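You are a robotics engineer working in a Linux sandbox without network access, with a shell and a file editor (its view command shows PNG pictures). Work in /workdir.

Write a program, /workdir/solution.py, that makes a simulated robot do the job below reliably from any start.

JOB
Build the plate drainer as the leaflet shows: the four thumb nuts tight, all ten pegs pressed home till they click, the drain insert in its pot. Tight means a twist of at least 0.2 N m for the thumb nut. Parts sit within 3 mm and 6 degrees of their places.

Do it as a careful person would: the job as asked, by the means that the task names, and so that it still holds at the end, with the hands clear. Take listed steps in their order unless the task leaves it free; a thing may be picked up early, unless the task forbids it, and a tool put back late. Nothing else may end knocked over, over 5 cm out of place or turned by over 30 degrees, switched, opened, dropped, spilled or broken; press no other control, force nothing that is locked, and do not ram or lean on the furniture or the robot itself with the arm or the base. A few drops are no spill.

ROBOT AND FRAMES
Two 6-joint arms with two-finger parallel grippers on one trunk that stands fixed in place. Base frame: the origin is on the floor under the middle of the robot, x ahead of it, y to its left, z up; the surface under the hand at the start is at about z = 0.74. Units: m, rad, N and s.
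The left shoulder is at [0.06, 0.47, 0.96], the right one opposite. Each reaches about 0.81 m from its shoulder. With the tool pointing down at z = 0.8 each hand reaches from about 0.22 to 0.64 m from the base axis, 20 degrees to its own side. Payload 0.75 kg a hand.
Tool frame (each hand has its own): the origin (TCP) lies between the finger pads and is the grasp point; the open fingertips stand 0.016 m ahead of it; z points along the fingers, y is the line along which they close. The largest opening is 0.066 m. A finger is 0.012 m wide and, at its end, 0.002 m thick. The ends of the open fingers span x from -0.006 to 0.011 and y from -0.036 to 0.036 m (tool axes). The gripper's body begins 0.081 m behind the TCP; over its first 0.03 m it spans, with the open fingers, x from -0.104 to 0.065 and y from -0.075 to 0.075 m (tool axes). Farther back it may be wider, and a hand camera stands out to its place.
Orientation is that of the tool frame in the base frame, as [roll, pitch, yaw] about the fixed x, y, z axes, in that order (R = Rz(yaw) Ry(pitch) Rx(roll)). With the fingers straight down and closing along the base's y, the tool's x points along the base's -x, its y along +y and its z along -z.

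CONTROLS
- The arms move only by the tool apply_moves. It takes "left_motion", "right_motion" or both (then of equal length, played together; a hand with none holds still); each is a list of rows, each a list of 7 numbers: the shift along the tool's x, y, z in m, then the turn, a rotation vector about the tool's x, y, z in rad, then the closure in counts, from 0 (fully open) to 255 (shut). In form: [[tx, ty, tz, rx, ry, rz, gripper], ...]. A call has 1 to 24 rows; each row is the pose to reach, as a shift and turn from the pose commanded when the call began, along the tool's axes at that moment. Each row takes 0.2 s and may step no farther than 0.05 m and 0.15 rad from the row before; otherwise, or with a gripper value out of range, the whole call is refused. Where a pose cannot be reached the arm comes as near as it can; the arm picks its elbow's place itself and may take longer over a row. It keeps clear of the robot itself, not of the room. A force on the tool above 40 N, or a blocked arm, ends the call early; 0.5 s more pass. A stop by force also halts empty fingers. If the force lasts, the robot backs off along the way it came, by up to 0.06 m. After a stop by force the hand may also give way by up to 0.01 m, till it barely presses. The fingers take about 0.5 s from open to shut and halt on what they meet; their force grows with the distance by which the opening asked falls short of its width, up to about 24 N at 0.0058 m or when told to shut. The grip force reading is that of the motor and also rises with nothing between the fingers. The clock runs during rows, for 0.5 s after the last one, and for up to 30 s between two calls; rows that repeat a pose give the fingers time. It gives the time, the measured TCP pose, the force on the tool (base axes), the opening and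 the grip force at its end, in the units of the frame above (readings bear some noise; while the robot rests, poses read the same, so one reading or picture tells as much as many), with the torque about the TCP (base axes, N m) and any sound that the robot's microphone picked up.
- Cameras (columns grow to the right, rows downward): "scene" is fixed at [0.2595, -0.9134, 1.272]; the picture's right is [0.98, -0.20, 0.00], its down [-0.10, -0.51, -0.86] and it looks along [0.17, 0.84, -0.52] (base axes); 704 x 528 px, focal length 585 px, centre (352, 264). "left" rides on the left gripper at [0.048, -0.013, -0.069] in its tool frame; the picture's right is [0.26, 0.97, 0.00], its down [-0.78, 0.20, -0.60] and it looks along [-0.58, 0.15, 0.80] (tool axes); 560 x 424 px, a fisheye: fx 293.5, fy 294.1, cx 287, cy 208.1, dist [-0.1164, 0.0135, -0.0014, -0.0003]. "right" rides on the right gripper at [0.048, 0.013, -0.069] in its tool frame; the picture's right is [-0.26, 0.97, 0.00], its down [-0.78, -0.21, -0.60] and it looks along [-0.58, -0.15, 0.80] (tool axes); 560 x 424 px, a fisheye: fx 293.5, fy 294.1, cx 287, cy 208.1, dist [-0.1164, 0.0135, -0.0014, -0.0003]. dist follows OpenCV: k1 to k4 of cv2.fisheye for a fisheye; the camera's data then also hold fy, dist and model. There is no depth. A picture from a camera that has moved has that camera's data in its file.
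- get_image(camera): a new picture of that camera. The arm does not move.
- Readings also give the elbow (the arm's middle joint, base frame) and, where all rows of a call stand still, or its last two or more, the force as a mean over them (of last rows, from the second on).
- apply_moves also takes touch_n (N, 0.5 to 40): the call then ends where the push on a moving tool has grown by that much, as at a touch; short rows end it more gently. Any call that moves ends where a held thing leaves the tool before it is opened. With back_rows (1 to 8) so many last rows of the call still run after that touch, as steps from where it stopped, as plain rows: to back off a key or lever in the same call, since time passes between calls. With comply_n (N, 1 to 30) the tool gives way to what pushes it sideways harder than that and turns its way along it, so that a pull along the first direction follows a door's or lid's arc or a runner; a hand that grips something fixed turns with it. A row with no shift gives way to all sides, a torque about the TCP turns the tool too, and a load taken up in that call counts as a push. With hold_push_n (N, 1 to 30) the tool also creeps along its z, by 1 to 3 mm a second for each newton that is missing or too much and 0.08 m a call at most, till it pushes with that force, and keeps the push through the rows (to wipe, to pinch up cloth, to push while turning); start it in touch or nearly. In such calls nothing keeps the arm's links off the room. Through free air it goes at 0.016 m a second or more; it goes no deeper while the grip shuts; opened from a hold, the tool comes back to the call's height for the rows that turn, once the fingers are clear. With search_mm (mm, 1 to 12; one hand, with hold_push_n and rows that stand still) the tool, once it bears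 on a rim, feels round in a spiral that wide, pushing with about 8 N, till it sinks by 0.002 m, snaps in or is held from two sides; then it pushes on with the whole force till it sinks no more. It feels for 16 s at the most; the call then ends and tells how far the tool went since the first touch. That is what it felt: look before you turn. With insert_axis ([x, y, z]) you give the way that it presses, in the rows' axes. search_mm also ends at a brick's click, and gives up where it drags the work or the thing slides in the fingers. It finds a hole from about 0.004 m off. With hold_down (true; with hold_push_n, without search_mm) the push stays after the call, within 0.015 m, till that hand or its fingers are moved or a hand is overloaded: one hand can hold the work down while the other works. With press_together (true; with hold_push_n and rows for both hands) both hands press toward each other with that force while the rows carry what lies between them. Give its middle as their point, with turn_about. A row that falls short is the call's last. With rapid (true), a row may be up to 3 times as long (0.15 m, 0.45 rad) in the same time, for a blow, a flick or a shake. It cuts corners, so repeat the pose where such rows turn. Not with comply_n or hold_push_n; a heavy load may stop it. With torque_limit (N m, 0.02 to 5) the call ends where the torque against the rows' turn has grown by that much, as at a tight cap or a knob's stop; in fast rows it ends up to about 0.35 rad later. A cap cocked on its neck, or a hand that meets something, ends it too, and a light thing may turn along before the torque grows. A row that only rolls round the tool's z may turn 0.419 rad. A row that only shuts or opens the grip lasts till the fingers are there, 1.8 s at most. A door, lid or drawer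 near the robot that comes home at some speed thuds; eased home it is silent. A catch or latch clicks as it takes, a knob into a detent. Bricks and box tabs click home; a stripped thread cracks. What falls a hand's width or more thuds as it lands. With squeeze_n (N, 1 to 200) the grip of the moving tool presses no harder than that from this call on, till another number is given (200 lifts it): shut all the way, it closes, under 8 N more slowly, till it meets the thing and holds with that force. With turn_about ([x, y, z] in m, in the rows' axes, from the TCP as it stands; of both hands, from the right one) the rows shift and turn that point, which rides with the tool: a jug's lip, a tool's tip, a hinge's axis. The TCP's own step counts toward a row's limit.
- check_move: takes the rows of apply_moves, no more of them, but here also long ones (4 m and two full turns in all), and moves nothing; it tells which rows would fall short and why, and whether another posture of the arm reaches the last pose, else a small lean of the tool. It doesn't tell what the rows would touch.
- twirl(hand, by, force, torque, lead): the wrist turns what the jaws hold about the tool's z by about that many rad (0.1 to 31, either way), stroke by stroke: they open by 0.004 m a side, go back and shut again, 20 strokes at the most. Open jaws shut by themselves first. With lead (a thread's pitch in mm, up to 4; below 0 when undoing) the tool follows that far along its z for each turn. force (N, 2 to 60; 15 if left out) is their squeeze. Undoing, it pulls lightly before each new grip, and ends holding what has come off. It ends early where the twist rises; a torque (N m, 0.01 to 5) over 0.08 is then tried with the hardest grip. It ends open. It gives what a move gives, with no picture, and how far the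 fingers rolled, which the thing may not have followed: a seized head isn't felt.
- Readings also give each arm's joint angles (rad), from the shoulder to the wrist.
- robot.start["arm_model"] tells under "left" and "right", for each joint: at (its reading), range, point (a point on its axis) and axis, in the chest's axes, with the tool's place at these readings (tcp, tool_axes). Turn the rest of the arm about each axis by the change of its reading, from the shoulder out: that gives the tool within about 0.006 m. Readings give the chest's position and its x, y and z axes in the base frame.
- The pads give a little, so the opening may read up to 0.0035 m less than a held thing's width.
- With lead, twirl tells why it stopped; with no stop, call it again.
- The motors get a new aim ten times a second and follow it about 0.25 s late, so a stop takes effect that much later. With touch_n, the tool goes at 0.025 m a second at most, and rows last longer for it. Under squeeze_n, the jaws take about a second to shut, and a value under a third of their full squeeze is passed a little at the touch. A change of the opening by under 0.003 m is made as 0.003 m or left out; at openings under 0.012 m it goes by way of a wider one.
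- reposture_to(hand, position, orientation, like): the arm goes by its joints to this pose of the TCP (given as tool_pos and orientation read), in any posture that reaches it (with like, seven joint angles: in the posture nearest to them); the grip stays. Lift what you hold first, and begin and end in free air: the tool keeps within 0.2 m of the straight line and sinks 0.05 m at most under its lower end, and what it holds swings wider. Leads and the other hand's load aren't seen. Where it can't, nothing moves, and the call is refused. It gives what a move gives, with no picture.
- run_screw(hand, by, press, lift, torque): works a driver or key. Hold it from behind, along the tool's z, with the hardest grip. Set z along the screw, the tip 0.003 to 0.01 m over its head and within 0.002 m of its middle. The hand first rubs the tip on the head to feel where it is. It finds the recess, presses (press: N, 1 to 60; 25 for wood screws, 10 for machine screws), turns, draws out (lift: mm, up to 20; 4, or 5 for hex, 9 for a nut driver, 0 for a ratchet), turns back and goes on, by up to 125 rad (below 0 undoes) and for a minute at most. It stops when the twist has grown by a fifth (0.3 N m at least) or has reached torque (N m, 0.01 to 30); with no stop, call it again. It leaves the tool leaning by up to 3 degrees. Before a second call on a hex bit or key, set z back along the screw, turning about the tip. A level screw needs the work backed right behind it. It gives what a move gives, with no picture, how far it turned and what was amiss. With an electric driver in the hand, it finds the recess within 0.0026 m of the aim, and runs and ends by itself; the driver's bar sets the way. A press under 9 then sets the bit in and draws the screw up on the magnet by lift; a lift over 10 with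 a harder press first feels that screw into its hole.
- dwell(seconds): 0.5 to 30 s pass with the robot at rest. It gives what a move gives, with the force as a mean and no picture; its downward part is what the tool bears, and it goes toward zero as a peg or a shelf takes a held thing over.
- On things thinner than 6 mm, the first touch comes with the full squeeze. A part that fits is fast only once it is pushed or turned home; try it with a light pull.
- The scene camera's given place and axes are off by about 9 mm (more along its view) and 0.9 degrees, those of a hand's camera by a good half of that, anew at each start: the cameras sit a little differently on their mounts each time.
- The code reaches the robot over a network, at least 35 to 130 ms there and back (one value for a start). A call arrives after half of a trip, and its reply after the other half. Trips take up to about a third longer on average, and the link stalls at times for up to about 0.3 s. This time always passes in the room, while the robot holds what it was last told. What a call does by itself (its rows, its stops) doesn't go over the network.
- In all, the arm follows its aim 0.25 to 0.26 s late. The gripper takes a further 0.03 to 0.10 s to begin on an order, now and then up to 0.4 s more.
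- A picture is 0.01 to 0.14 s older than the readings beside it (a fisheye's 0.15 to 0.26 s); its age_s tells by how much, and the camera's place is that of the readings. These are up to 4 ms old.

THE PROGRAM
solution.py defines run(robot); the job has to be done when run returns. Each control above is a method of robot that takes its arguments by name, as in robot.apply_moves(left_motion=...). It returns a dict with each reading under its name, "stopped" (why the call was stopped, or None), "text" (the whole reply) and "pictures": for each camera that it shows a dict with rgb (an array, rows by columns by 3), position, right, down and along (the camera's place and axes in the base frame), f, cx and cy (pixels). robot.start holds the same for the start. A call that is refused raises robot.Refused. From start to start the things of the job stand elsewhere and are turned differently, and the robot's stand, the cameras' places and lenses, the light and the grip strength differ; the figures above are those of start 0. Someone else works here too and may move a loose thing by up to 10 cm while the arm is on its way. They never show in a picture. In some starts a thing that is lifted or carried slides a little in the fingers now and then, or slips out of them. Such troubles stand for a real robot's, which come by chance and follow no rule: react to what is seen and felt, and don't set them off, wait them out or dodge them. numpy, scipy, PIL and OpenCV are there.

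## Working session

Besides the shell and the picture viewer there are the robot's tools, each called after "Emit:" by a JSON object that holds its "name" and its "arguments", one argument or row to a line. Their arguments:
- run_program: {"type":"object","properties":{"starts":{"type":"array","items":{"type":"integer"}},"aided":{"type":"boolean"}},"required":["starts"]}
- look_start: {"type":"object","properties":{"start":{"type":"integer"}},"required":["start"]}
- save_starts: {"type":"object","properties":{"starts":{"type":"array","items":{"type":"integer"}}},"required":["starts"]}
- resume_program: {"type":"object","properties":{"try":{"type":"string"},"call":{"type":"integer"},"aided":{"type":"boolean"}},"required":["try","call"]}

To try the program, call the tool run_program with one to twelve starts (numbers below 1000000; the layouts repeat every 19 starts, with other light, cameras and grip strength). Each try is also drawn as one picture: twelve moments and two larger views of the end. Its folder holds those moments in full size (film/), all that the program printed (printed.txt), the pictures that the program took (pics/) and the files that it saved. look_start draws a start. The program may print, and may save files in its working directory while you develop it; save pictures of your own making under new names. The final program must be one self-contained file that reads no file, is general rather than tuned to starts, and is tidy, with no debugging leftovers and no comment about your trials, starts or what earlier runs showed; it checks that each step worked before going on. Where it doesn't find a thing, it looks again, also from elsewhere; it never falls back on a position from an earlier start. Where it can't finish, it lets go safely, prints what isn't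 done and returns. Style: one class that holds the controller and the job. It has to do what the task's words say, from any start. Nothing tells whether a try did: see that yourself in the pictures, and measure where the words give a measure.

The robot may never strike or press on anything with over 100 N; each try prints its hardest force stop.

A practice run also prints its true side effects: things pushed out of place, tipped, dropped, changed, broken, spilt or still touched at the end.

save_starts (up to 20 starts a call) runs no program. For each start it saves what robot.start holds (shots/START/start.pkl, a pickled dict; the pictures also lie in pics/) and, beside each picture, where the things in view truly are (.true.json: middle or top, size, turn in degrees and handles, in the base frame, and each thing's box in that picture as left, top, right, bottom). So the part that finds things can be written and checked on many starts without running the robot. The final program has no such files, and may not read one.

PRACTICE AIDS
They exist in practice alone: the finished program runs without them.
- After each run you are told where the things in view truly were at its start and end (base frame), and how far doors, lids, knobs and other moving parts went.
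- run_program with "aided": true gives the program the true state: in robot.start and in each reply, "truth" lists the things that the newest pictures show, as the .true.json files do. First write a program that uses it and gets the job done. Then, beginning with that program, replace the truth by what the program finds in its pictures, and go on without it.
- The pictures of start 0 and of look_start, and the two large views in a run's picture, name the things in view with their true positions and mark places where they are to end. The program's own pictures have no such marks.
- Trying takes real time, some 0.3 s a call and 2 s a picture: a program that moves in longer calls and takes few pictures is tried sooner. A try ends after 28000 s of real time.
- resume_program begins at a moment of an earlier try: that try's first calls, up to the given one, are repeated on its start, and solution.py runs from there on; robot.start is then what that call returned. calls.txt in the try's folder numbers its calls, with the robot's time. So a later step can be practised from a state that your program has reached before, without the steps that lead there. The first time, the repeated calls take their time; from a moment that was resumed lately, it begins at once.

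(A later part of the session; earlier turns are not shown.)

```bash
cd /workdir && cat src/f_job.py
```

```text
# ---------------------------------------------------------------- the job

# The left hand's poses for the survey: x, y, z, yaw and tilt in degrees. The right mirrors them.
SURVEY = [(0.27, 0.15, 1.03, 0, 0), (0.40, 0.15, 1.00, 0, 0), (0.50, 0.15, 0.92, -20, 15),
          (0.42, 0.15, 0.90, -75, 25), (0.42, 0.19, 0.93, -140, 10), (0.42, 0.36, 0.97, -70, 10),
          (0.56, 0.40, 1.00, 0, 10), (0.56, 0.30, 0.98, 60, 0), (0.47, 0.15, 0.93, 80, -15),
          (0.47, 0.17, 0.93, 130, -28), (0.36, 0.30, 0.93, 20, 0), (0.42, 0.42, 1.02, 0, 0),
          (0.28, 0.40, 1.03, 0, 0)]
COUNTS = {"pot": 1, "peg": 10, "nut": 4, "rail": 2, "bearer": 2, "insert": 1, "board": 2}

# How far each joint stays from its aim while its angle falls, rests or rises: of itself,
# and per metre of the lever on which the hand's weight pulls at it.
LAG = np.array([[2.4, 0.7, 6.2, 2.0, 4.0, 3.3], [0, -2.8, -0.5, 0, 0.2, 0],
                [-2.6, -6.4, -7.2, -2.0, -3.6, -3.8]]) / 1000
SAG = np.array([[0, shoulder, 0.021, 0.075, 0.06, 0] for shoulder in (0.091, 0.057, 0.022)])
STIFFNESS = np.array([100.0, 250.0, 230.0, 40.0, 130.0, 10.0])
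DEAD = np.array([1.0, 1.2, 2.0, 3.0, 3.0, 3.0]) / 1000
ROLL_LIMIT = 2.85

# Where a part is tried on its seat, each time after a fresh look: outward from the shoulder, and across.
# A bar is tried along its length, away from the camera, since that is where a picture leaves most doubt.
PECKS = np.array([(0, 0), (0, 0), (-0.7, 0), (0.7, 0), (0, 0.7), (0, -0.7), (0, 0), (-1.4, 0), (1.4, 0),
                  (0, 1.4), (0, -1.4), (-2.2, 0), (2.2, 0), (0, 0)]) / 1000
BAR_PECKS = np.outer([-0.4, -0.4, -1.5, 0.7, -0.4, -2.7, -1.5, -3.9, 1.8, -0.4, -2.7, -5.1, -3.9, 0.7, 3], (0.001, 0))

# The grips on a rail's end for turning it end over end, and the tool's way over the middle of a free lane.
VAULT_GRIPS = [grip for grip in GRIPS["rail"] if grip.family[:2] == (np.pi, -0.75)]
VAULT = np.array([frame((-0.07, 0, 0.245), pointing(0, -1.05))]
                 + [frame((0.215 * np.sin(a) - 0.12, 0, 0.01 + 0.2 * np.cos(a)), pointing(0, -1.05 * np.cos(a) ** 0.5))
                    for a in np.linspace(0.3, 1.57, 9)]) @ shift(z=-0.012)


def seats():
    """Where each part goes on the base, in the leaflet's order, and how deep it sinks to get there."""
    def seat(name, kind, u, v, z, depth, yaw=0.0):
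        return Record(name=name, kind=kind, pose=shift(u, v, z) @ spin(z=yaw), depth=depth)

    (left, far), (right, near) = STUDS[0], STUDS[3]
    middle, rows = (left + right) / 2, (("far", far), ("near", near))
    sides = (("right", right), ("left", left))
    return ([seat(f"{side} bearer", "bearer", u, 0, 0.014, 0.042, np.pi / 2) for side, u in sides]
            + [seat(f"{row} rail", "rail", middle, v, 0.031, 0.026) for row, v in rows]
            + [seat(f"{row} {side} nut", "nut", u, v, 0.047, 0.008) for side, u in sides for row, v in rows]
            + [seat(f"peg {number} of the {row} row", "peg", middle + u, v, 0.069, 0.0135)
               for row, v in rows for number, u in enumerate(PEG_HOLES, 1)]
            + [seat("pot", "pot", RING, 0, 0.046, 0.011), seat("insert", "insert", RING, 0, 0.059, 0.077)])


def raised(pose, height):
    return shift(z=height) @ pose


def between(start, goals, step, turn):
    """Evenly spaced poses along straight lines through the goals."""
    path = []
    for goal in goals:
        whole = gap(start, goal)
        count = int(max(size(whole[:3]) / step, size(whole[3:]) / turn)) + 1
        path += [nudged(start, whole * (index + 1) / count) for index in range(count)]
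        start = goal
    return path


def eased(start, path):
    """A path with a gentle start and a gentle end."""
    path = [nudged(start, gap(start, path[0]) * 0.35)] + path
    return path[:-1] + [nudged(path[-2], gap(*path[-2:]) * share) for share in (0.6, 0.88, 1)]


def hand_tilt(in_hand):
    """How far the hand is tilted against the axis of a part that lies so in it."""
    return np.arctan2(in_hand[0, 2], -in_hand[2, 2])


def off_seat(kind, pose, goal):
    """How far sideways the underside of a part is from its goal."""
    return size((pose @ sole(kind))[:2, 3] - goal[:2, 3])


def outside_base(pose, points):
    """How far points lie outside the footprint of a base that stands at a pose."""
    return (np.abs(carry(inverse(pose), points)[..., :2]) - (0.1675, 0.085)).max(-1)


class DrainerJob:
    """Controls both arms and builds the drainer."""

    def __init__(self, robot):
        self.robot = robot
        self.arms = [Record(name=name, side=side, shoulder=shift(0.06, side * 0.47, 0.96),
                            root=shift(0.06, side * 0.47, 0.96), offsets=np.zeros(6), mount=None,
                            learned=np.zeros((3, 6)), opening=0.066, held=None, in_step=False, setbacks=[])
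                     for name, side in (("left", 1), ("right", -1))]
        self.things, self.open_seats = [], seats()
        self.base = self.place = self.edge = self.field = self.allowed = None
        self.ground = np.full(GRID_X.shape, TABLE + 0.13)
        self.heard = ""
        self.read(robot.start)
        for arm in self.arms:
            arm.command = arm.reading

    # ------------------------------------------------------------ moving

    def read(self, reply):
        self.heard += str(reply.get("heard", ""))
        for arm in self.arms:
            axes = Rotation.from_euler("xyz", reply[arm.name + "_orientation"]).as_matrix()
            arm.reading = frame(reply[arm.name + "_tool_pos"], axes)
            arm.joints = backward(inverse(arm.shoulder) @ arm.reading)[0][0]
            arm.pose = arm.root @ forward(arm.joints + arm.offsets)[0]
            arm.width = reply[arm.name + "_grip_width"]
            arm.twist = -np.dot(reply[arm.name + "_ft_torque"], arm.pose[:3, 2])
            if arm.held:
                arm.held.pose = arm.pose @ arm.in_hand
        return reply

    def reposture(self, arm, pose):
        """Goes to a pose by the joints, after which the commanded pose is known exactly."""
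        joints = backward(inverse(arm.root) @ pose)[0][0] - arm.offsets
        command = arm.shoulder @ forward(joints - self.lag(arm, joints, np.ones(6, int)))[0]
        with suppress(self.robot.Refused):
            self.read(self.robot.reposture_to(
                hand=arm.name, position=command[:3, 3].tolist(),
                orientation=Rotation.from_matrix(command[:3, :3]).as_euler("xyz").tolist()))
            arm.command, arm.in_step = command, True

    def play(self, rows, **options):
        """Plays rows of six numbers per arm. Tells whether they all ran.

        Here and below, an InterruptedError names a part that is no longer where it was thought to be.
        """
        motions = {}
        for arm, steps in rows:
            counts = round(255 * (1 - arm.opening / 0.066))
            motions[arm.name + "_motion"] = [[*map(float, step), counts] for step in steps]
        reply = self.read(self.robot.apply_moves(**motions, **options))
        done = not reply["stopped"] and "short by" not in reply["text"]
        for arm, steps in rows:
            arm.command = arm.command @ twist(steps[-1]) if done else arm.reading
        for arm in self.arms:
            arm.in_step &= done
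        for arm in self.arms:
            if arm.held and arm.width < arm.hold.width - 0.0055:
                thing, arm.held = arm.held, None
                raise InterruptedError(thing)
        return done

    def send(self, plans):
        """Takes each arm through its commanded poses, in as many calls as that needs."""
        paths = [(arm, between(arm.command, commands, 0.049, 0.148)) for arm, commands in plans]
        count = max(len(path) for _, path in paths)
        paths = [(arm, path + path[-1:] * (count - len(path))) for arm, path in paths]
        return all(self.play([(arm, [gap(np.eye(4), inverse(arm.command) @ pose)
                                     for pose in path[first:first + 20]]) for arm, path in paths])
                   for first in range(0, count, 20))

    @staticmethod
    def lag(arm, joints, way):
        """How far the joints will stay from their aims, each falling (0), resting (1) or rising (2)."""
        levers = -leverage(joints, shift(z=-0.1))[2]
        return (LAG + arm.learned + SAG * levers)[way, np.arange(6)]

    def learn(self, arm, gain):
        """Takes over a share of the lag that was not foreseen in a move through free air."""
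        aim = backward(inverse(arm.shoulder) @ arm.command)[0][0]
        error = np.clip(arm.joints - aim - self.lag(arm, arm.joints, arm.way), -0.006, 0.006)
        arm.learned[arm.way, np.arange(6)] += gain * error * (arm.way != 1)
        arm.learned[1] = (arm.learned[0] + arm.learned[2]) / 2

    def steer(self, arm, poses, push=0.0):
        """The commands that make a soft arm pass through true poses and end with a downward push."""
        passed, arm.way, aims = arm.joints, np.ones(6, int), []
        for joints in backward(inverse(arm.root) @ np.array(poses))[0] - arm.offsets:
            moved = np.abs(joints - passed) > DEAD
            arm.way = np.where(moved, np.where(joints > passed, 2, 0), arm.way)
            passed = np.where(moved, joints, passed)
            aims.append(joints - self.lag(arm, joints, arm.way))
        if push:
            aims[-1] = aims[-1] - push * leverage(joints, np.eye(4))[2] / STIFFNESS
        return list(arm.shoulder @ forward(aims))

    def move(self, arm, goals, step=0.01, push=0.0, wait=1):
        """Moves the tool along straight lines. Tells whether nothing stopped it or held it up."""
        path = between(arm.pose, goals, step, 0.135)
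        commands = self.steer(arm, eased(arm.pose, path) if step > 0.02 else path, push)
        return self.send([(arm, commands + commands[-1:] * wait)]) and abs(arm.pose[2, 3] - path[-1][2, 3]) < 0.008

    def jog(self, arm, turn, rows=1, brace=0.0):
        """Turns some joints by so much. Friction holds the others, which may be braced for a push."""
        arm.way = 1 + np.sign(turn).astype(int)
        steps = arm.joints + np.outer(np.r_[1:rows + 1, rows] / rows, turn)
        steps[-2:] -= brace * (turn == 0) * leverage(arm.joints, arm.in_hand)[2] / STIFFNESS
        return self.send([(arm, list(arm.shoulder @ forward(steps - self.lag(arm, steps[-1], arm.way))))])

    def bow(self, arm, depth, brace=0.0):
        """Lowers or raises the held part by the shoulder alone, which keeps closest to its line."""
        shoulder = -depth / leverage(arm.joints, arm.in_hand)[2, 1]
        return self.jog(arm, np.eye(6)[1] * shoulder, int(abs(depth) / 0.005) + 1, brace)

    def move_both(self, paths):
        plans = [(arm, self.steer(arm, path)) for arm, path in zip(self.arms, paths)]
        return self.send([(arm, commands + commands[-1:]) for arm, commands in plans])

    def settle(self, arm, goal, within):
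        """Moves to a pose in free air, and corrects what is left over along each axis."""
        for _ in range(3):
            if not self.move(arm, [goal]):
                return False
            self.learn(arm, 0.2)
            if size(gap(arm.pose, goal)[:3] / within) < 1:
                break
        return True

    def fall_in_step(self, arm):
        """After a stop, the commanded pose is in doubt till the arm has been sent somewhere by its joints."""
        if not arm.in_step:
            self.reposture(arm, arm.pose)

    def grip(self, arm, opening):
        """Sets the fingers, with the arm at ease where it is."""
        arm.opening = min(opening, 0.066)
        return self.send([(arm, self.steer(arm, [arm.pose]))]) and self.fingers_there(arm)

    def fingers_there(self, arm):
        if arm.opening and abs(arm.width - arm.opening) > 0.004:
            return self.play([(arm, [np.zeros(6)])])
        return True

    def land(self, without=None):
        return relief(self.ground, [thing for thing in self.things if thing is not without])

    def travel(self, arm, goal):
        """Goes to a tool pose over everything on the way, once the other arm has made room."""
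        other = self.arms[arm is self.arms[0]]
        if size(other.pose[:2, 3] - other.root[:2, 3]) > 0.3:
            self.park(other)
        return self.cross(arm, goal)

    def cross(self, arm, goal):
        self.fall_in_step(arm)
        points = [BODY, fingers(max(arm.width, arm.opening))[::3]]
        if arm.held:
            points.append(carry(arm.in_hand, SKINS[arm.held.kind][::5]))
        return self.move(arm, route(arm, goal, self.land(arm.held), np.vstack(points)), step=0.044)

    def park(self, arm):
        self.cross(arm, frame((0.29, arm.side * 0.42, 1.02), pointing(0)))

    # ------------------------------------------------------------ seeing

    def picture(self, arm):
        picture = self.robot.get_image(camera=arm.name)["pictures"][arm.name]
        rgb = cv2.GaussianBlur(picture["rgb"].astype(np.float32), (0, 0), 0.7)
        lens = {key: picture[key] for key in ("f", "fy", "cx", "cy", "dist")}
        rows, columns = np.indices(rgb.shape[:2])
        inside = np.hypot(columns - lens["cx"], rows - lens["cy"]) < 0.945 * lens["f"]
        blank = np.where(np.pad(inside[2:-2, 2:-2], 2), -9, 9).astype(np.float32)
        given = frame(picture["position"], squared([picture[key] for key in ("right", "down", "along")]))
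        return Record(arm=arm, lens=lens, rgb=rgb, blank=blank, given=given, reading=arm.reading, width=arm.width)

    @staticmethod
    def register(view):
        """Works out where a view's camera truly was, and what the fingers hide in it."""
        arm = view.arm
        view.joints = backward(inverse(arm.shoulder) @ view.given @ inverse(arm.given_mount))[0][0]
        view.camera = arm.root @ forward(view.joints + arm.offsets)[0] @ arm.mount
        view.hand = view.blank.copy()
        for part in finger_shape(view.width):
            paint(view.hand, view.lens, inverse(arm.mount), part, 9, 3)
        view.cover = view.hand
        return view

    def look(self, arm):
        return self.register(self.picture(arm))

    def survey(self, swerve):
        """Pictures of the whole table from both hands."""
        def pose(arm, x, y, z, yaw, tilt):
            return frame((x, arm.side * y, z), pointing(arm.side * np.radians(yaw + swerve), np.radians(tilt)))

        for arm in self.arms[::-1]:
            self.reposture(arm, pose(arm, *SURVEY[0]))
        views = []
        for stop in SURVEY:
            self.move_both([between(arm.pose, [pose(arm, *stop)], 0.04, 0.135) for arm in self.arms])
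            views += [self.picture(arm) for arm in self.arms]
        return views

    def calibrate(self, views):
        """Finds the base, and the errors of both arms and their cameras from how they see it."""
        for arm in self.arms:
            own = [view for view in views if view.arm is arm]
            given = np.mean([inverse(view.reading) @ view.given for view in own], 0)
            arm.given_mount = frame(given[:3, 3], squared(given[:3, :3].T))
< truncated lines 297-478 >
...    return views

    def search(self, kind, last_seen):
        """Looks for a part of a kind that is not accounted for: where it last was, then everywhere."""
        places = [np.array([self.edge + ahead, y]) for ahead in (0.1, 0.27) for y in (-0.45, -0.15, 0.15, 0.45)]
        views = []
        for place in [last_seen[:2]] + sorted(places, key=lambda place: size(place - last_seen[:2])):
            views += self.look_round(place)
            found = discover(kind, 1, views[-9:], self.things, self.field, 0.56)
            if found:
                break
        else:
            found = discover(kind, 1, views, self.things, self.field, 0.4)
        if not found:
            raise LookupError(f"the next {kind} was not found")
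        self.things += found

    def persist(self, step, *arguments):
        """Tries a step. If a part goes astray in it, that part is looked for and the step gives None."""
        try:
            return step(*arguments)
        except InterruptedError as astray:
            thing, = astray.args
        self.things = [other for other in self.things if other is not thing]
        if outside_base(self.base.pose, thing.pose[:3, 3]) < 0.03:
            self.find_base()
        return self.search(thing.kind, thing.pose[:3, 3])

    # ------------------------------------------------------------ handling

    def pick(self, thing, way):
        """Takes a part up, after a look from close by. Leaves it if it lies the other way round."""
        arm, tool = way.arm, thing.pose @ way.tool
        arm.opening = 0.066 if thing.kind != "peg" else 0.05
        arm.setbacks.append(tool)
        if self.travel(arm, raised(tool, 0.042)):
            self.sight_loose(thing, self.look(arm))
            if size(gap(tool, thing.pose @ way.tool)[3:]) > 1:
                return False
            tool, arm.opening = thing.pose @ way.tool, way.grip.opening
            if (self.settle(arm, raised(tool, 0.03), (0.0015, 0.0015, 0.02)) and self.move(arm, [tool], step=0.012)
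                    and self.grip(arm, 0) and abs(arm.width - way.grip.width + 0.0015) < 0.0045):
                slip, taken = carry(inverse(arm.pose), tool[:3, 3]) * [1, 0, 1], arm.pose
                arm.held, arm.hold, arm.in_hand, arm.source = thing, way.grip, shift(*slip) @ way.held, thing.pose
                if self.move(arm, [raised(taken, 0.04 if thing.kind == "peg" else 0.025)], step=0.008):
                    arm.setbacks.pop()
                    return True
                self.move(arm, [taken], step=0.008)
        self.let_go(arm, way.grip.opening)
        raise InterruptedError(thing)

    def let_go(self, arm, opening):
        """Opens the fingers and draws them back."""
        arm.held = None
        self.grip(arm, opening)
        self.fall_in_step(arm)
        back = arm.pose @ shift(z=-0.015)
        self.move(arm, [back, raised(back, 0.03)], step=0.015)

    def put_down(self, arm, released, rested):
        """Sets the held part down at a pose, and sees how it has come to rest."""
        thing = arm.held
        tool = released @ inverse(arm.in_hand)
        self.travel(arm, raised(tool, 0.025))
        self.sight_held(arm, self.look(arm))
        pose = resting(thing.kind, released[:3, 3], tool[:3, :3] @ arm.in_hand[:3, :3],
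                       underside(thing.kind, released))
        self.move(arm, [pose @ inverse(arm.in_hand)], step=0.008)
        thing.pose = frame((*thing.pose[:2, 3], rested[2, 3]), rested[:3, :3])
        self.let_go(arm, arm.hold.width + 0.016)
        self.sight_loose(thing, self.look(arm))

    def best_staging(self, thing, takes, ends, keep_out=False):
        """The best of the promising ways to put a part down that pass a full check."""
        land, passed = self.land(thing), []
        for plan in staging(self.arms, thing, takes, ends, land, self.allowed & ~np.bool_(keep_out))[:1500]:
            take = plan.take
            if any(size(plan.rested[:3, 3] - other.rested[:3, 3]) < 0.01 and other.total < np.inf for other in passed):
                continue
            tool = raised(plan.released @ inverse(take.held), 0.004 * bool(take.arm.held))
            plan.total = plan.cost + cheapest(take.arm, tool[None], take.grip.width + 0.016, land)[0]
            if plan.total < np.inf:
                then = ways(self.arms, thing.kind, plan.rested, land, lambda arm: ends[arm.name])
                plan.total += then[0].cost if then else 30 if plan.direct else 0
                passed.append(plan)
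                if len(passed) == 8:
                    break
        return min(passed, key=lambda plan: plan.total, default=None)

    def takes(self, thing, without=None):
        """The ways to take a part up with any grip; if there are none, those that leave less room."""
        def any_grip(_):
            return GRIPS[thing.kind]

        others = [other for other in self.things if other is not thing and other is not without]
        return (ways(self.arms, thing.kind, thing.pose, self.land(without), any_grip)
                or ways(self.arms, thing.kind, thing.pose,
                        lenient(relief(self.ground, others), 0.006 if thing.kind == "nut" else 0.002), any_grip, True))

    def restage(self, thing, ends=None, keep_out=False):
        """Moves a part to a better place and rights it as far as one grip allows. Tells whether it could."""
        if ends is None:
            seat = next(seat for seat in self.open_seats + seats() if seat.kind == thing.kind)
            ends = endings(self.arms, seat.kind, self.place @ seat.pose, relief(self.ground, []))
        if thing.kind == "rail" and thing.pose[2, 2] < -0.5:
            ends = {arm.name: VAULT_GRIPS for arm in self.arms}
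            takes = ways(self.arms, "rail", thing.pose, self.land(), lambda arm: VAULT_GRIPS)
            if any(self.turn_over(thing, take, keep_out) for take in takes):
                return True
        takes = self.takes(thing)
        plan = takes and self.best_staging(thing, takes, ends, keep_out)
        if plan and self.pick(thing, plan.take):
            self.put_down(plan.take.arm, plan.released, plan.rested)
        return bool(plan)

    def turn_over(self, rail, take, keep_out):
        """Turns a rail that lies on its back end over end. Tells whether there was room for that.

        The hand tilts till the rail hangs just past upright, sets its far end down and backs off in an arc,
        so that the rail swivels between the pads.
        """
        arm, land = take.arm, self.land(rail)
        spots = np.array([(*spot, yaw) for yaw in np.arange(0, 6.28, np.pi / 12)
                          for spot in level_spots(land, self.allowed & ~np.bool_(keep_out), 0.26, 0.05, yaw)])
        if not len(spots):
            return False
        lanes = np.array([frame(spot[:3], rot(UP * spot[4])) for spot in spots])
        extra = spots[:, 3] + sum(strain(arm, lanes @ pose) for pose in VAULT[:-1:2])
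        extra[clearance(land.wide, lanes @ VAULT[-3], BODY) < 0.015] = np.inf
        cost, index = cheapest(arm, lanes @ VAULT[-1], 0.046, land, extra)
        if cost < np.inf and self.pick(rail, take):
            self.travel(arm, lanes[index] @ VAULT[0])
            self.move(arm, lanes[index] @ VAULT[1:], step=0.015)
            rail.pose = lanes[index] @ shift(z=0.009)
            self.let_go(arm, 0.046)
            self.sight_loose(rail, self.look(arm))
        return cost < np.inf

    def make_room(self, thing, keep_out=False):
        """Moves away a loose neighbour of a part that the hand cannot get at, or else looks at it again."""
        def hindrance(other):
            return not self.takes(thing, other), size(other.pose[:2, 3] - thing.pose[:2, 3]) - other.pose[2, 3]

        near = [other for other in self.loose() if other is not thing
                and size(other.pose[:2, 3] - thing.pose[:2, 3]) < 0.2]
        keep_out = keep_out | (np.hypot(GRID_X - thing.pose[0, 3], GRID_Y - thing.pose[1, 3]) < 0.2)
        if not any(self.restage(other, keep_out=keep_out) for other in sorted(near, key=hindrance)):
            raise InterruptedError(thing)

    def shove_off(self, thing, keep_out):
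        if not self.restage(thing, keep_out=keep_out):
            self.make_room(thing, keep_out)

    def set_aside(self, arm, ends):
        """Puts the held part down where it can be taken afresh."""
        take = Record(arm=arm, grip=arm.hold, held=arm.in_hand, cost=0.0)
        plan = self.best_staging(arm.held, [take], ends) or Record(released=arm.source, rested=arm.source)
        self.put_down(arm, plan.released, plan.rested)

    def swivel(self, arm, tilt):
        """Stands the held peg on its foot and swings the hand round its cap, to another tilt."""
        def swung(pose, cap, angle):
            return pose @ frame(cap) @ spin(y=angle) @ frame(-cap)

        land, cap = self.land(arm.held), carry(arm.in_hand, [0, 0, 0.031])
        angle = hand_tilt(arm.in_hand) - tilt
        spots = level_spots(land, self.allowed, 0.03, 0.03, 0)
        stands = np.array([shift(x, y, z + 0.0425) @ turn for x, y, z, _ in spots for turn in TURNINGS["peg"][::2]])
        tools = stands @ inverse(arm.in_hand)
        extra = (strain(arm, swung(tools, cap, -angle)) + np.repeat(spots[:, 3], 12)
                 + 3 * size(stands[:, :2, 3] - arm.pose[:2, 3]))
        cost, index = cheapest(arm, tools, arm.hold.width, land, extra)
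        if cost == np.inf:
            return
        self.travel(arm, raised(tools[index], 0.02))
        self.move(arm, [raised(tools[index], -0.007)], step=0.008)
        start = raised(arm.pose, -0.0045)
        self.move(arm, [swung(start, cap, -angle * share) for share in np.arange(1, 9) / 8])
        arm.in_hand = swung(np.eye(4), cap, angle) @ arm.in_hand
        self.move(arm, [raised(arm.pose, 0.02)])

    # ------------------------------------------------------------ drawing the base near

    def work_place(self):
        """Where the base is in reach of both upright hands: at the table's edge, between the boards."""
        def merit(pose):
            room = [outside_base(pose, carry(board.pose, SKINS["board"][::7])).min() for board in self.of_kind("board")]
            return min(room + [0.008]) - 0.2 * abs(pose[1, 3] + 0.015)

        return max((frame((max(self.edge + 0.08, 0.38), y, TABLE), rot(-UP * np.pi / 2))
                    for y in np.arange(-0.06, 0.06, 0.002)), key=merit)

    def bring_base(self, leeway=4):
        """Clears the way, and slides the base to the work place. With parts on it, it has more leeway."""
        goal, laden = self.place, any(thing.seat for thing in self.things)
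        for _ in range(16):
            miss = gap(self.base.pose, goal) / (leeway if laden else 1)
            if size(miss[:2]) < 0.008 and abs(miss[5]) < 0.05:
                return
            path = [self.base.pose] + between(self.base.pose, [goal], 0.02, 0.04)
            clouds = [(carry(thing.pose, SKINS[thing.kind][::5]), thing) for thing in self.loose()]
            margins = [(min(outside_base(pose, cloud).min() for pose in path), thing) for cloud, thing in clouds]
            margin, nearest = min(margins, key=lambda pair: pair[0], default=(1.0, None))
            holds = margin > 0.006 and self.rim_holds(path)
            if holds:
                self.drag(goal, holds)
                continue
            if margin > 0.006 and laden:
                return
            if margin > 0.006:
                nearest = min(margins, key=lambda pair: pair[0] - 0.08 * (pair[1].kind in ("pot", "insert")))[1]
            grid = np.dstack([GRID_X, GRID_Y, GRID_X])
            sweep = np.min([outside_base(pose, grid) for pose in path], 0)
            self.persist(self.shove_off, nearest, sweep < (0.12 if nearest.kind in ("pot", "insert") else 0.025))
        raise LookupError("the base could not be drawn near")

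    def rim_holds(self, path):
        """For each arm, a tool pose on its own half of the base's near rim that is free all along a path."""
        holds, land = [], self.land(self.base)
        for arm in self.arms:
            tools = np.array([shift(-arm.side * u, -0.083, 0.0105) @ spin(z=end) @ spin(y=tilt) @ frame(axes=DOWN)
                              @ shift(-0.004, 0, -0.0145)
                              for u in np.arange(0.09, 0.145, 0.01) for end in (0, np.pi)
                              for tilt in (0, 0.15, -0.15, 0.3, -0.3, -0.45)])
            cost = np.array([0 if (arm.side * carry(tool, BODY)[:, 0]).max() < -0.018 else np.inf for tool in tools])
            for pose in path[::2] + path[-1:]:
                free = ((clearance(land.wide, pose @ tools, BODY) > 0.008)
                        & (clearance(land.tight, pose @ tools, fingers(0.02)[::2]) > 0))
                cost = np.maximum(cost, np.where(free, strain(arm, pose @ tools), np.inf))
            if cost.min() == np.inf:
                return None
            holds.append(tools[cost.argmin()])
        return holds

    def drag(self, goal, holds):
        """Slides the base by its near rim, with one hand toward each end."""
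        for arm, hold in zip(self.arms, holds):
            arm.opening = 0.05
            self.cross(arm, raised(self.base.pose @ hold, 0.05))
        for arm, hold in zip(self.arms, holds):
            expected = self.base.pose
            seen = self.sight_base(self.look(arm))
            if seen is None or size(gap(expected, seen)[:2]) > 0.012:
                self.let_go_both()
                self.find_base()
                return
            arm.opening = 0.02
            self.settle(arm, raised(seen @ hold, 0.02), (0.002, 0.002, 0.02))
            self.move(arm, [seen @ hold], step=0.008)
        for arm in self.arms:
            self.grip(arm, 0)
        path = between(self.base.pose, [goal], 0.012, 0.03)
        self.move_both([[pose @ inverse(self.base.pose) @ arm.pose for pose in path] for arm in self.arms])
        self.shift_base(goal)
        self.let_go_both()
        if all(self.sight_base(self.look(arm)) is None for arm in self.arms):
            self.find_base()

    def let_go_both(self):
        for arm in self.arms:
            self.grip(arm, max(arm.opening, 0.02))
        self.move_both([between(arm.pose, [raised(arm.pose, 0.07)], 0.02, 0.1) for arm in self.arms])

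    def find_base(self):
        """Looks for the base from three sides, anywhere near where it last was."""
        views = self.look_round(self.base.pose[:3, 3])
        spotted = [pose for view in views for pose in spot_base(view, self.base.pose, 0.13, 0.8)]
        rough = self.fit_base([self.base.pose] + spotted, views).pose
        guesses = [rough @ shift(x, y) for x in np.arange(-3, 4) * 0.025 for y in (0, -0.025, 0.025)]
        result = self.fit_base(guesses, views)
        if result.score < 0.45:
            raise LookupError("the base was lost from sight")
        self.shift_base(result.pose)
```

Emit:
{"name": "run_program", "arguments": {
  "starts": [62,68,58,90]
}}

```text
start 62: the program ran to its end; ended at 1432 s after 858 calls; force stops 0; side effects: none; picture: runs/054_start62/film.png
truly, at the start (base frame, m): drainer base middle [0.52, -0.065, 0.764], turned -93.0 degrees; short bearer middle [0.318, 0.121, 0.755], turned -83.0 degrees; peg rail middle [0.461, 0.254, 0.759], turned 3.0 degrees; short bearer middle [0.637, 0.257, 0.753], turned 95.0 degrees; peg rail middle [0.472, 0.403, 0.756], turned -67.0 degrees; cutlery pot middle [0.67, -0.36, 0.785], turned -62.0 degrees; drain insert middle [0.496, -0.504, 0.79], turned 54.0 degrees; thumb nut middle [0.38, -0.245, 0.75], turned -155.0 degrees; thumb nut middle [0.511, -0.437, 0.757], turned -144.0 degrees; thumb nut middle [0.646, -0.18, 0.747], turned -169.0 degrees; thumb nut middle [0.399, -0.466, 0.75], turned 70.0 degrees; plate peg middle [0.425, -0.279, 0.792], turned -90.0 degrees; plate peg middle [0.425, -0.317, 0.792], turned -90.0 degrees; plate peg middle [0.425, -0.355, 0.792], turned -90.0 degrees; plate peg middle [0.425, -0.393, 0.792], turned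 -90.0 degrees; plate peg middle [0.425, -0.431, 0.792], turned -90.0 degrees
truly, at the end (base frame, m): drainer base middle [0.351, -0.022, 0.764], turned -97.0 degrees; short bearer middle [0.343, -0.088, 0.754], turned 173.0 degrees; peg rail middle [0.311, 0.021, 0.771], turned -97.0 degrees; short bearer middle [0.368, 0.119, 0.754], turned -7.0 degrees; peg rail middle [0.401, 0.01, 0.771], turned 83.0 degrees; cutlery pot middle [0.336, -0.147, 0.786], turned -167.0 degrees; drain insert middle [0.336, -0.146, 0.8], turned 111.0 degrees; thumb nut middle [0.388, -0.093, 0.787], turned 84.0 degrees; thumb nut middle [0.299, -0.083, 0.787], turned 93.0 degrees; thumb nut middle [0.413, 0.113, 0.787], turned -153.0 degrees; thumb nut middle [0.324, 0.124, 0.787], turned -120.0 degrees; plate peg middle [0.319, 0.085, 0.809], turned 83.0 degrees; plate peg middle [0.315, 0.053, 0.809], turned -19.0 degrees; plate peg middle [0.311, 0.021, 0.809], turned -33.0 degrees; plate peg middle [0.307, -0.011, 0.809], turned -51.0 degrees; plate peg middle [0.303, -0.043, 0.809], turned -36.0 degrees
calls 858 sim 1432 wall 2674

start 68: the program ran to its end; ended at 1839 s after 1126 calls; force stops 0; side effects: none; picture: runs/054_start68/film.png
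truly, at the start (base frame, m): drainer base middle [0.57, 0.0, 0.764], turned -90.0 degrees; short bearer middle [0.413, 0.117, 0.748], turned -95.0 degrees; peg rail middle [0.513, 0.326, 0.759], turned 6.0 degrees; short bearer middle [0.599, 0.27, 0.758], turned 6.0 degrees; peg rail middle [0.442, 0.446, 0.755], turned -10.0 degrees; cutlery pot middle [0.393, -0.135, 0.78], turned -143.0 degrees; drain insert middle [0.442, -0.453, 0.79], turned 24.0 degrees; thumb nut middle [0.355, -0.216, 0.747], turned 58.0 degrees; thumb nut middle [0.642, -0.23, 0.757], turned 43.0 degrees; thumb nut middle [0.346, -0.024, 0.747], turned -70.0 degrees; thumb nut middle [0.702, -0.331, 0.752], turned -80.0 degrees; plate peg middle [0.475, -0.229, 0.792], turned -90.0 degrees; plate peg middle [0.475, -0.267, 0.792], turned -90.0 degrees; plate peg middle [0.475, -0.305, 0.792], turned -90.0 degrees; plate peg middle [0.475, -0.343, 0.792], turned -90.0 degrees; plate peg middle [0.475, -0.381, 0.792], turned -90.0 degrees
truly, at the end (base frame, m): drainer base middle [0.397, -0.003, 0.764], turned -98.0 degrees; short bearer middle [0.387, -0.069, 0.754], turned -8.0 degrees; peg rail middle [0.447, 0.028, 0.771], turned -98.0 degrees; short bearer middle [0.417, 0.137, 0.754], turned 172.0 degrees; peg rail middle [0.358, 0.041, 0.771], turned -98.0 degrees; cutlery pot middle [0.379, -0.128, 0.786], turned 87.0 degrees; drain insert middle [0.38, -0.127, 0.8], turned 75.0 degrees; thumb nut middle [0.432, -0.075, 0.787], turned 28.0 degrees; thumb nut middle [0.462, 0.131, 0.787], turned 30.0 degrees; thumb nut middle [0.343, -0.062, 0.787], turned 173.0 degrees; thumb nut middle [0.373, 0.144, 0.787], turned -45.0 degrees; plate peg middle [0.354, 0.009, 0.809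], turned -70.0 degrees; plate peg middle [0.437, -0.035, 0.809], turned -67.0 degrees; plate peg middle [0.442, -0.004, 0.809], turned 157.0 degrees; plate peg middle [0.447, 0.029, 0.809], turned 157.0 degrees; plate peg middle [0.456, 0.092, 0.809], turned -165.0 degrees
calls 1126 sim 1839 wall 3254

start 58: the program ran to its end; ended at 1523 s after 998 calls; force stops 0; side effects: none; picture: runs/054_start58/film.png
truly, at the start (base frame, m): drainer base middle [0.474, -0.011, 0.764], turned -91.0 degrees; short bearer middle [0.297, 0.088, 0.748], turned -96.0 degrees; peg rail middle [0.431, 0.314, 0.759], turned -4.0 degrees; short bearer middle [0.349, 0.238, 0.758], turned -23.0 degrees; peg rail middle [0.468, 0.458, 0.756], turned 133.0 degrees; cutlery pot middle [0.335, -0.159, 0.78], turned 166.0 degrees; drain insert middle [0.314, -0.439, 0.79], turned -164.0 degrees; thumb nut middle [0.273, -0.342, 0.752], turned 93.0 degrees; thumb nut middle [0.596, -0.11, 0.747], turned 17.0 degrees; thumb nut middle [0.513, -0.222, 0.757], turned 5.0 degrees; thumb nut middle [0.515, -0.357, 0.757], turned -89.0 degrees; plate peg middle [0.375, -0.229, 0.792], turned -90.0 degrees; plate peg middle [0.375, -0.267, 0.792], turned -90.0 degrees; plate peg middle [0.375, -0.305, 0.792], turned -90.0 degrees; plate peg middle [0.375, -0.343, 0.792], turned -90.0 degrees; plate peg middle [0.375, -0.381, 0.792], turned -90.0 degrees
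truly, at the end (base frame, m): drainer base middle [0.355, -0.013, 0.764], turned -95.0 degrees; short bearer middle [0.349, -0.08, 0.754], turned -5.0 degrees; peg rail middle [0.313, 0.028, 0.771], turned -95.0 degrees; short bearer middle [0.367, 0.128, 0.754], turned -5.0 degrees; peg rail middle [0.403, 0.021, 0.771], turned 85.0 degrees; cutlery pot middle [0.345, -0.138, 0.786], turned -150.0 degrees; drain insert middle [0.345, -0.137, 0.8], turned -135.0 degrees; thumb nut middle [0.322, 0.132, 0.787], turned 16.0 degrees; thumb nut middle [0.412, 0.124, 0.787], turned 8.0 degrees; thumb nut middle [0.305, -0.075, 0.787], turned 24.0 degrees; thumb nut middle [0.394, -0.083, 0.787], turned -69.0 degrees; plate peg middle [0.403, 0.02, 0.809], turned 69.0 degrees; plate peg middle [0.319, 0.092, 0.809], turned 84.0 degrees; plate peg middle [0.313, 0.027, 0.809], turned -80.0 degrees; plate peg middle [0.308, -0.037, 0.809], turned -49.0 degrees; plate peg middle [0.31, -0.005, 0.809], turned -48.0 degrees
calls 998 sim 1523 wall 2862

start 90: the program ran to its end; ended at 1446 s after 920 calls; force stops 0; side effects: none; picture: runs/054_start90/film.png
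truly, at the start (base frame, m): drainer base middle [0.582, 0.067, 0.764], turned -92.0 degrees; short bearer middle [0.419, 0.121, 0.748], turned -68.0 degrees; peg rail middle [0.552, 0.382, 0.759], turned -2.0 degrees; short bearer middle [0.629, 0.313, 0.758], turned -2.0 degrees; peg rail middle [0.604, 0.472, 0.759], turned 168.0 degrees; cutlery pot middle [0.59, -0.178, 0.79], turned -40.0 degrees; drain insert middle [0.673, -0.317, 0.8], turned -56.0 degrees; thumb nut middle [0.436, -0.122, 0.747], turned -23.0 degrees; thumb nut middle [0.684, -0.243, 0.757], turned 173.0 degrees; thumb nut middle [0.684, -0.138, 0.747], turned 169.0 degrees; thumb nut middle [0.359, -0.344, 0.747], turned -170.0 degrees; plate peg middle [0.475, -0.179, 0.792], turned -90.0 degrees; plate peg middle [0.475, -0.217, 0.792], turned -90.0 degrees; plate peg middle [0.475, -0.255, 0.792], turned -90.0 degrees; plate peg middle [0.475, -0.293, 0.792], turned -90.0 degrees; plate peg middle [0.475, -0.331, 0.792], turned -90.0 degrees
truly, at the end (base frame, m): drainer base middle [0.394, 0.037, 0.764], turned -98.0 degrees; short bearer middle [0.386, -0.028, 0.754], turned 172.0 degrees; peg rail middle [0.355, 0.081, 0.771], turned -98.0 degrees; short bearer middle [0.414, 0.178, 0.754], turned -7.0 degrees; peg rail middle [0.444, 0.069, 0.771], turned 82.0 degrees; cutlery pot middle [0.377, -0.087, 0.786], turned -1.0 degrees; drain insert middle [0.377, -0.087, 0.8], turned -54.0 degrees; thumb nut middle [0.43, -0.034, 0.787], turned -19.0 degrees; thumb nut middle [0.458, 0.172, 0.787], turned -179.0 degrees; thumb nut middle [0.369, 0.184, 0.787], turned 120.0 degrees; thumb nut middle [0.341, -0.022, 0.787], turned -153.0 degrees; plate peg middle [0.353,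 0.082, 0.81], turned -22.0 degrees; plate peg middle [0.363, 0.145, 0.809], turned 41.0 degrees; plate peg middle [0.435, 0.006, 0.809], turned 55.0 degrees; plate peg middle [0.447, 0.101, 0.809], turned 53.0 degrees; plate peg middle [0.452, 0.133, 0.809], turned 67.0 degrees
calls 920 sim 1446 wall 2664
```

```bash
cd /workdir && for s in 62 68 58 90; do echo == $s; dev/sm runs/054_start$s | tr '|' '\n'; done
```

```text
== 62
== 68
== 58
== 90
```

```bash
cd /workdir && sed -n 295,480p src/f_job.py
```

```text
            given = np.mean([inverse(view.reading) @ view.given for view in own], 0)
            arm.given_mount = frame(given[:3, 3], squared(given[:3, :3].T))
            arm.fingers = find_fingers(own, arm.given_mount)
            arm.mount = inverse(arm.fingers) @ arm.given_mount
        base, near = None, [view for view in views if abs(view.reading[1, 3]) < 0.38]
        wide, narrow = ([0.015] * 3 + [0.05] * 3, (20, 12, 6, 4)), ([0.004] * 3 + [0.015] * 3, (10, 6, 4))
        for manner, enough in ((wide, 0.68), (wide, 0.64), (narrow, 0.6)):
            sightings = []
            for view in map(self.register, near):
                if base is None:
                    guesses = spot_base(view, frame((0.52, 0, TABLE), rot(-UP * np.pi / 2)), 0.14, 0.4)
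                else:
                    guesses = [shift(x, y) @ base for x, y in AROUND * 0.018 * (manner is wide)]
                result = best_fit(SHAPES["base"], guesses, [view], *manner, enough=enough + 0.05 * (manner is wide))
                if result.score > enough and result.count > 120:
                    sightings.append((view, result))
            if not sightings:
                return
            base = self.adjust(sightings)
        for view in views:
            self.register(view)
        if all(sum(view.arm is arm for view, _ in sightings) > 2 for arm in self.arms):
            self.base = Record(kind="base", pose=base, seat=None)

    def adjust(self, sightings):
        """Fits joint offsets, camera mounts and shoulder places so that all sightings of the base agree."""
        middle = np.median([result.pose for _, result in sightings], 0)
        start = frame((*middle[:2, 3], TABLE), rot(UP * heading(middle[:, 0])))
        doubt = np.r_[0.02, 0.012, 0.015, 0.05, 0.04, 0.05, [0.006] * 3, [0.008] * 3, [0.003] * 6]
        weights = []
        for view, result in sightings:
            swing = lever(result.pose[:3, 3] - view.camera[:3, 3]) * ([0.0004] * 3 + [0.0015] * 3)
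            weights.append(np.linalg.cholesky(np.linalg.inv(np.linalg.inv(result.info) + swing @ swing.T)).T)

        def misfit(values):
            base, misses = nudged(start, np.r_[values[36:38], 0, 0, 0, values[38]]), []
            for arm, own in zip(self.arms, values[:36].reshape(2, 18)):
                arm.offsets, arm.root = own[:6], arm.shoulder @ twist(own[12:])
                arm.mount = inverse(twist(own[6:12])) @ arm.given_mount
                misses += [own / doubt, gap(twist(own[6:12]), arm.fingers) / [7e-4, 7e-4, 1e-3, 3e-3, 4e-3, 3e-3]]
            tools = forward([view.joints + view.arm.offsets for view, _ in sightings])
            for (view, result), tool, weight in zip(sightings, tools, weights):
                camera = view.arm.root @ tool @ view.arm.mount
                misses.append(weight @ gap(result.pose, view.camera @ inverse(camera) @ base))
            return np.concatenate(misses)

        values = np.concatenate([np.r_[arm.offsets, gap(np.eye(4), arm.fingers), np.zeros(6)]
                                 for arm in self.arms] + [np.zeros(3)])
        for loss in ("soft_l1", "cauchy"):
            values = least_squares(misfit, values, x_scale=0.01, loss=loss, f_scale=1.5, ftol=1e-4).x
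        misfit(values)
        return nudged(start, np.r_[values[36:38], 0, 0, 0, values[38]])

    def take_stock(self, views):
        """Finds the parts, and chooses the place to work at."""
        self.things = [self.base]
        self.map_table(views)
        for kind, count in COUNTS.items():
            enough = 0.42 if kind in ("peg", "board") else 0.5
            self.things += discover(kind, count, views, self.things, self.field, enough)
        self.map_table(views)
        self.place = self.work_place()

    def complete_stock(self, views):
        """Looks from close by for the parts that the survey has left in doubt."""
        for kind in HOLDS:
            with suppress(LookupError):
                while len(self.of_kind(kind)) < COUNTS[kind]:
                    hints = discover(kind, 1, views, self.things, self.field, 0.25) + [self.base]
                    self.search(kind, hints[0].pose[:3, 3])

    def map_table(self, views):
        """Maps the table with what stands fixed on and about it."""
        pegs = [thing.pose[:3, 3] for thing in self.of_kind("peg")]
        middle = np.median(pegs, 0)[1] + 0.305 if pegs else self.base.pose[1, 3]
        self.edge, slope, foot = table_bounds(views, middle)
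        ahead, aside = GRID_X - self.edge, GRID_Y - middle
        leaflet = np.clip(1.9 * (GRID_X - foot - slope * GRID_Y + 0.003), 0, 0.26) * (np.abs(aside) < 0.225)
        basket = 0.09 * ((ahead > 0.28) & (aside < -0.437) | (ahead > 0.355) & (aside < -0.412))
        stand = 0.1 * (GRID_X < 0.195)
        holders = np.zeros(GRID_X.shape)
        for x, y, _ in pegs:
            holders[(np.abs(GRID_X - x) < 0.013) & (np.abs(GRID_Y - y) < 0.024)] = 0.034
        fixtures = np.maximum.reduce([leaflet, basket, stand])
        self.ground, self.field = TABLE + np.maximum(fixtures, holders), fixtures < 0.02
        self.allowed = (ahead > 0.015) & (ahead < 0.45) & (np.abs(aside) < 0.58) & (self.ground == TABLE)

    def of_kind(self, kind):
        return [thing for thing in self.things if thing.kind == kind]

    def loose(self):
        """The parts that are not yet fitted and can be put anywhere."""
        return [thing for thing in self.things if thing.kind in HOLDS and thing.kind != "peg" and not thing.seat]

    def cover_others(self, view, thing):
        cover_up(view, [other for other in self.things if other is not thing and other.kind != "board"])

    def fit_base(self, guesses, views):
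        """The best fit of the base from rough guesses, each with the fitted parts moved along."""
        best = Record(score=0.0, pose=self.base.pose)
        for pose in guesses:
            for _ in range(3):
                moved = pose @ inverse(self.base.pose)
                things = [Record(kind=thing.kind, pose=moved @ thing.pose if thing.seat else thing.pose)
                          for thing in self.things if thing.kind in HOLDS]
                for view in views:
                    cover_up(view, things)
                result = fit(SHAPES["base"], pose, views, [0.01, 0.01, 0.002, 0.01, 0.01, 0.05], (24, 12, 6, 4))
                pose = result.pose
            if result.score > best.score and result.count > 30 + 17 * len(views):
                best = result
        return best

    def sight_base(self, view):
        """The base's pose as this view has it. What lies on the base is moved along with it."""
        self.cover_others(view, self.base)
        result = fit(SHAPES["base"], self.base.pose, [view], [0.003, 0.003, 0.0018, 0.005, 0.005, 0.02], (14, 8, 4))
        if result.score < 0.6:
            result = max(result, self.fit_base([self.base.pose], [view]), key=lambda some: some.score)
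            if result.score < 0.5:
                return None
        self.shift_base(result.pose)
        return result.pose

    def shift_base(self, pose):
        old, pose = self.base.pose, frame((*pose[:2, 3], TABLE), rot(UP * heading(pose[:, 0])))
        for thing in self.things:
            if outside_base(old, thing.pose[:3, 3]) < 0 and all(thing is not arm.held for arm in self.arms):
                thing.pose = pose @ inverse(old) @ thing.pose
        self.base.pose = pose

    def sight_loose(self, thing, view):
        """Checks that a loose part lies about where it was, and refines its pose."""
        tilt = 0.015 if lean(thing.pose) < 0.03 else 0.06
        self.cover_others(view, thing)
        result = best_fit(SHAPES[thing.kind], [shift(x, y) @ thing.pose for x, y in AROUND * 0.005], [view],
                          [0.003, 0.003, 0.0015, tilt, tilt, 0.04], (14, 8, 4), enough=0.5)
        result = either_way(thing.kind, result, [view])
        if result.score < 0.38 or result.count < 20:
            raise InterruptedError(thing)
        thing.pose = result.pose

    def sight_held(self, arm, view, foot=False):
        """Refines where the held part lies in the hand. Tells whether it was seen there.

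        A peg swivels easily between the pads, so its foot is looked for along the whole swing.
        """
        own = [Record(lens=view.lens, rgb=view.rgb, cover=view.hand, camera=arm.mount)]
        parts, doubt = SHAPES[arm.held.kind], [0.002, 0.0007, 0.002, 0.02, 0.05, 0.02]
        pads = np.array([0.003, 0, 0.008])
        best = None
        for x, z, pitch in [(0, 0, 0)] + list(product((-0.004, 0.004), (0, 0.006), (-0.12, 0.12))):
            result = fit(parts, shift(x, 0, z) @ spin(y=pitch) @ arm.in_hand, own, doubt, (16, 8, 4), pads)
            if best is None or result.score > best.score + 0.03:
                best = result
            if best.score > 0.6:
                break
        seen = best.score > 0.3
        if foot and seen:
            swings = [frame(pads) @ spin(y=pitch) @ frame(-pads) for pitch in np.arange(-0.5, 0.51, 0.05)]
            best = best_fit(parts + [FOOT], [swing @ best.pose for swing in swings], own, doubt, about=pads)
            if best.score < 0.55:
                guesses = [shift(x, 0, z) @ swing @ arm.in_hand for x, z in AROUND * 0.004 for swing in swings]
                best = best_fit(parts + [FOOT], [best.pose] + guesses, own, doubt, about=pads)
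            seen = best.scores[-1] > 0.33
        if seen:
            arm.in_hand = best.pose
            arm.held.pose = arm.pose @ arm.in_hand
        return seen

    def look_round(self, place):
        """Pictures of a place from three sides."""
        arm = min(self.arms, key=lambda arm: size(place[:2] - arm.root[:2, 3]))
        outward = place[:2] - arm.root[:2, 3]
        over = arm.root[:2, 3] + unit(outward) * np.clip(size(outward), 0.25, 0.57)
        land, views = self.land(), []
        arm.opening = 0.066
        for turn in (-1.5, 0, 1.5):
            poses = np.array([frame((*over, z), pointing(heading(outward) + turn, 0.2, heading(outward)))
                              for z in (0.9, 0.94, 0.98, 1.02)])
            clear = clearance(land.wide, poses, np.r_[BODY, fingers(0.066)]) > 0.03
            self.travel(arm, poses[np.argmax(clear) if clear.any() else -1])
            views.append(self.look(arm))
        return views

    def search(self, kind, last_seen):
```

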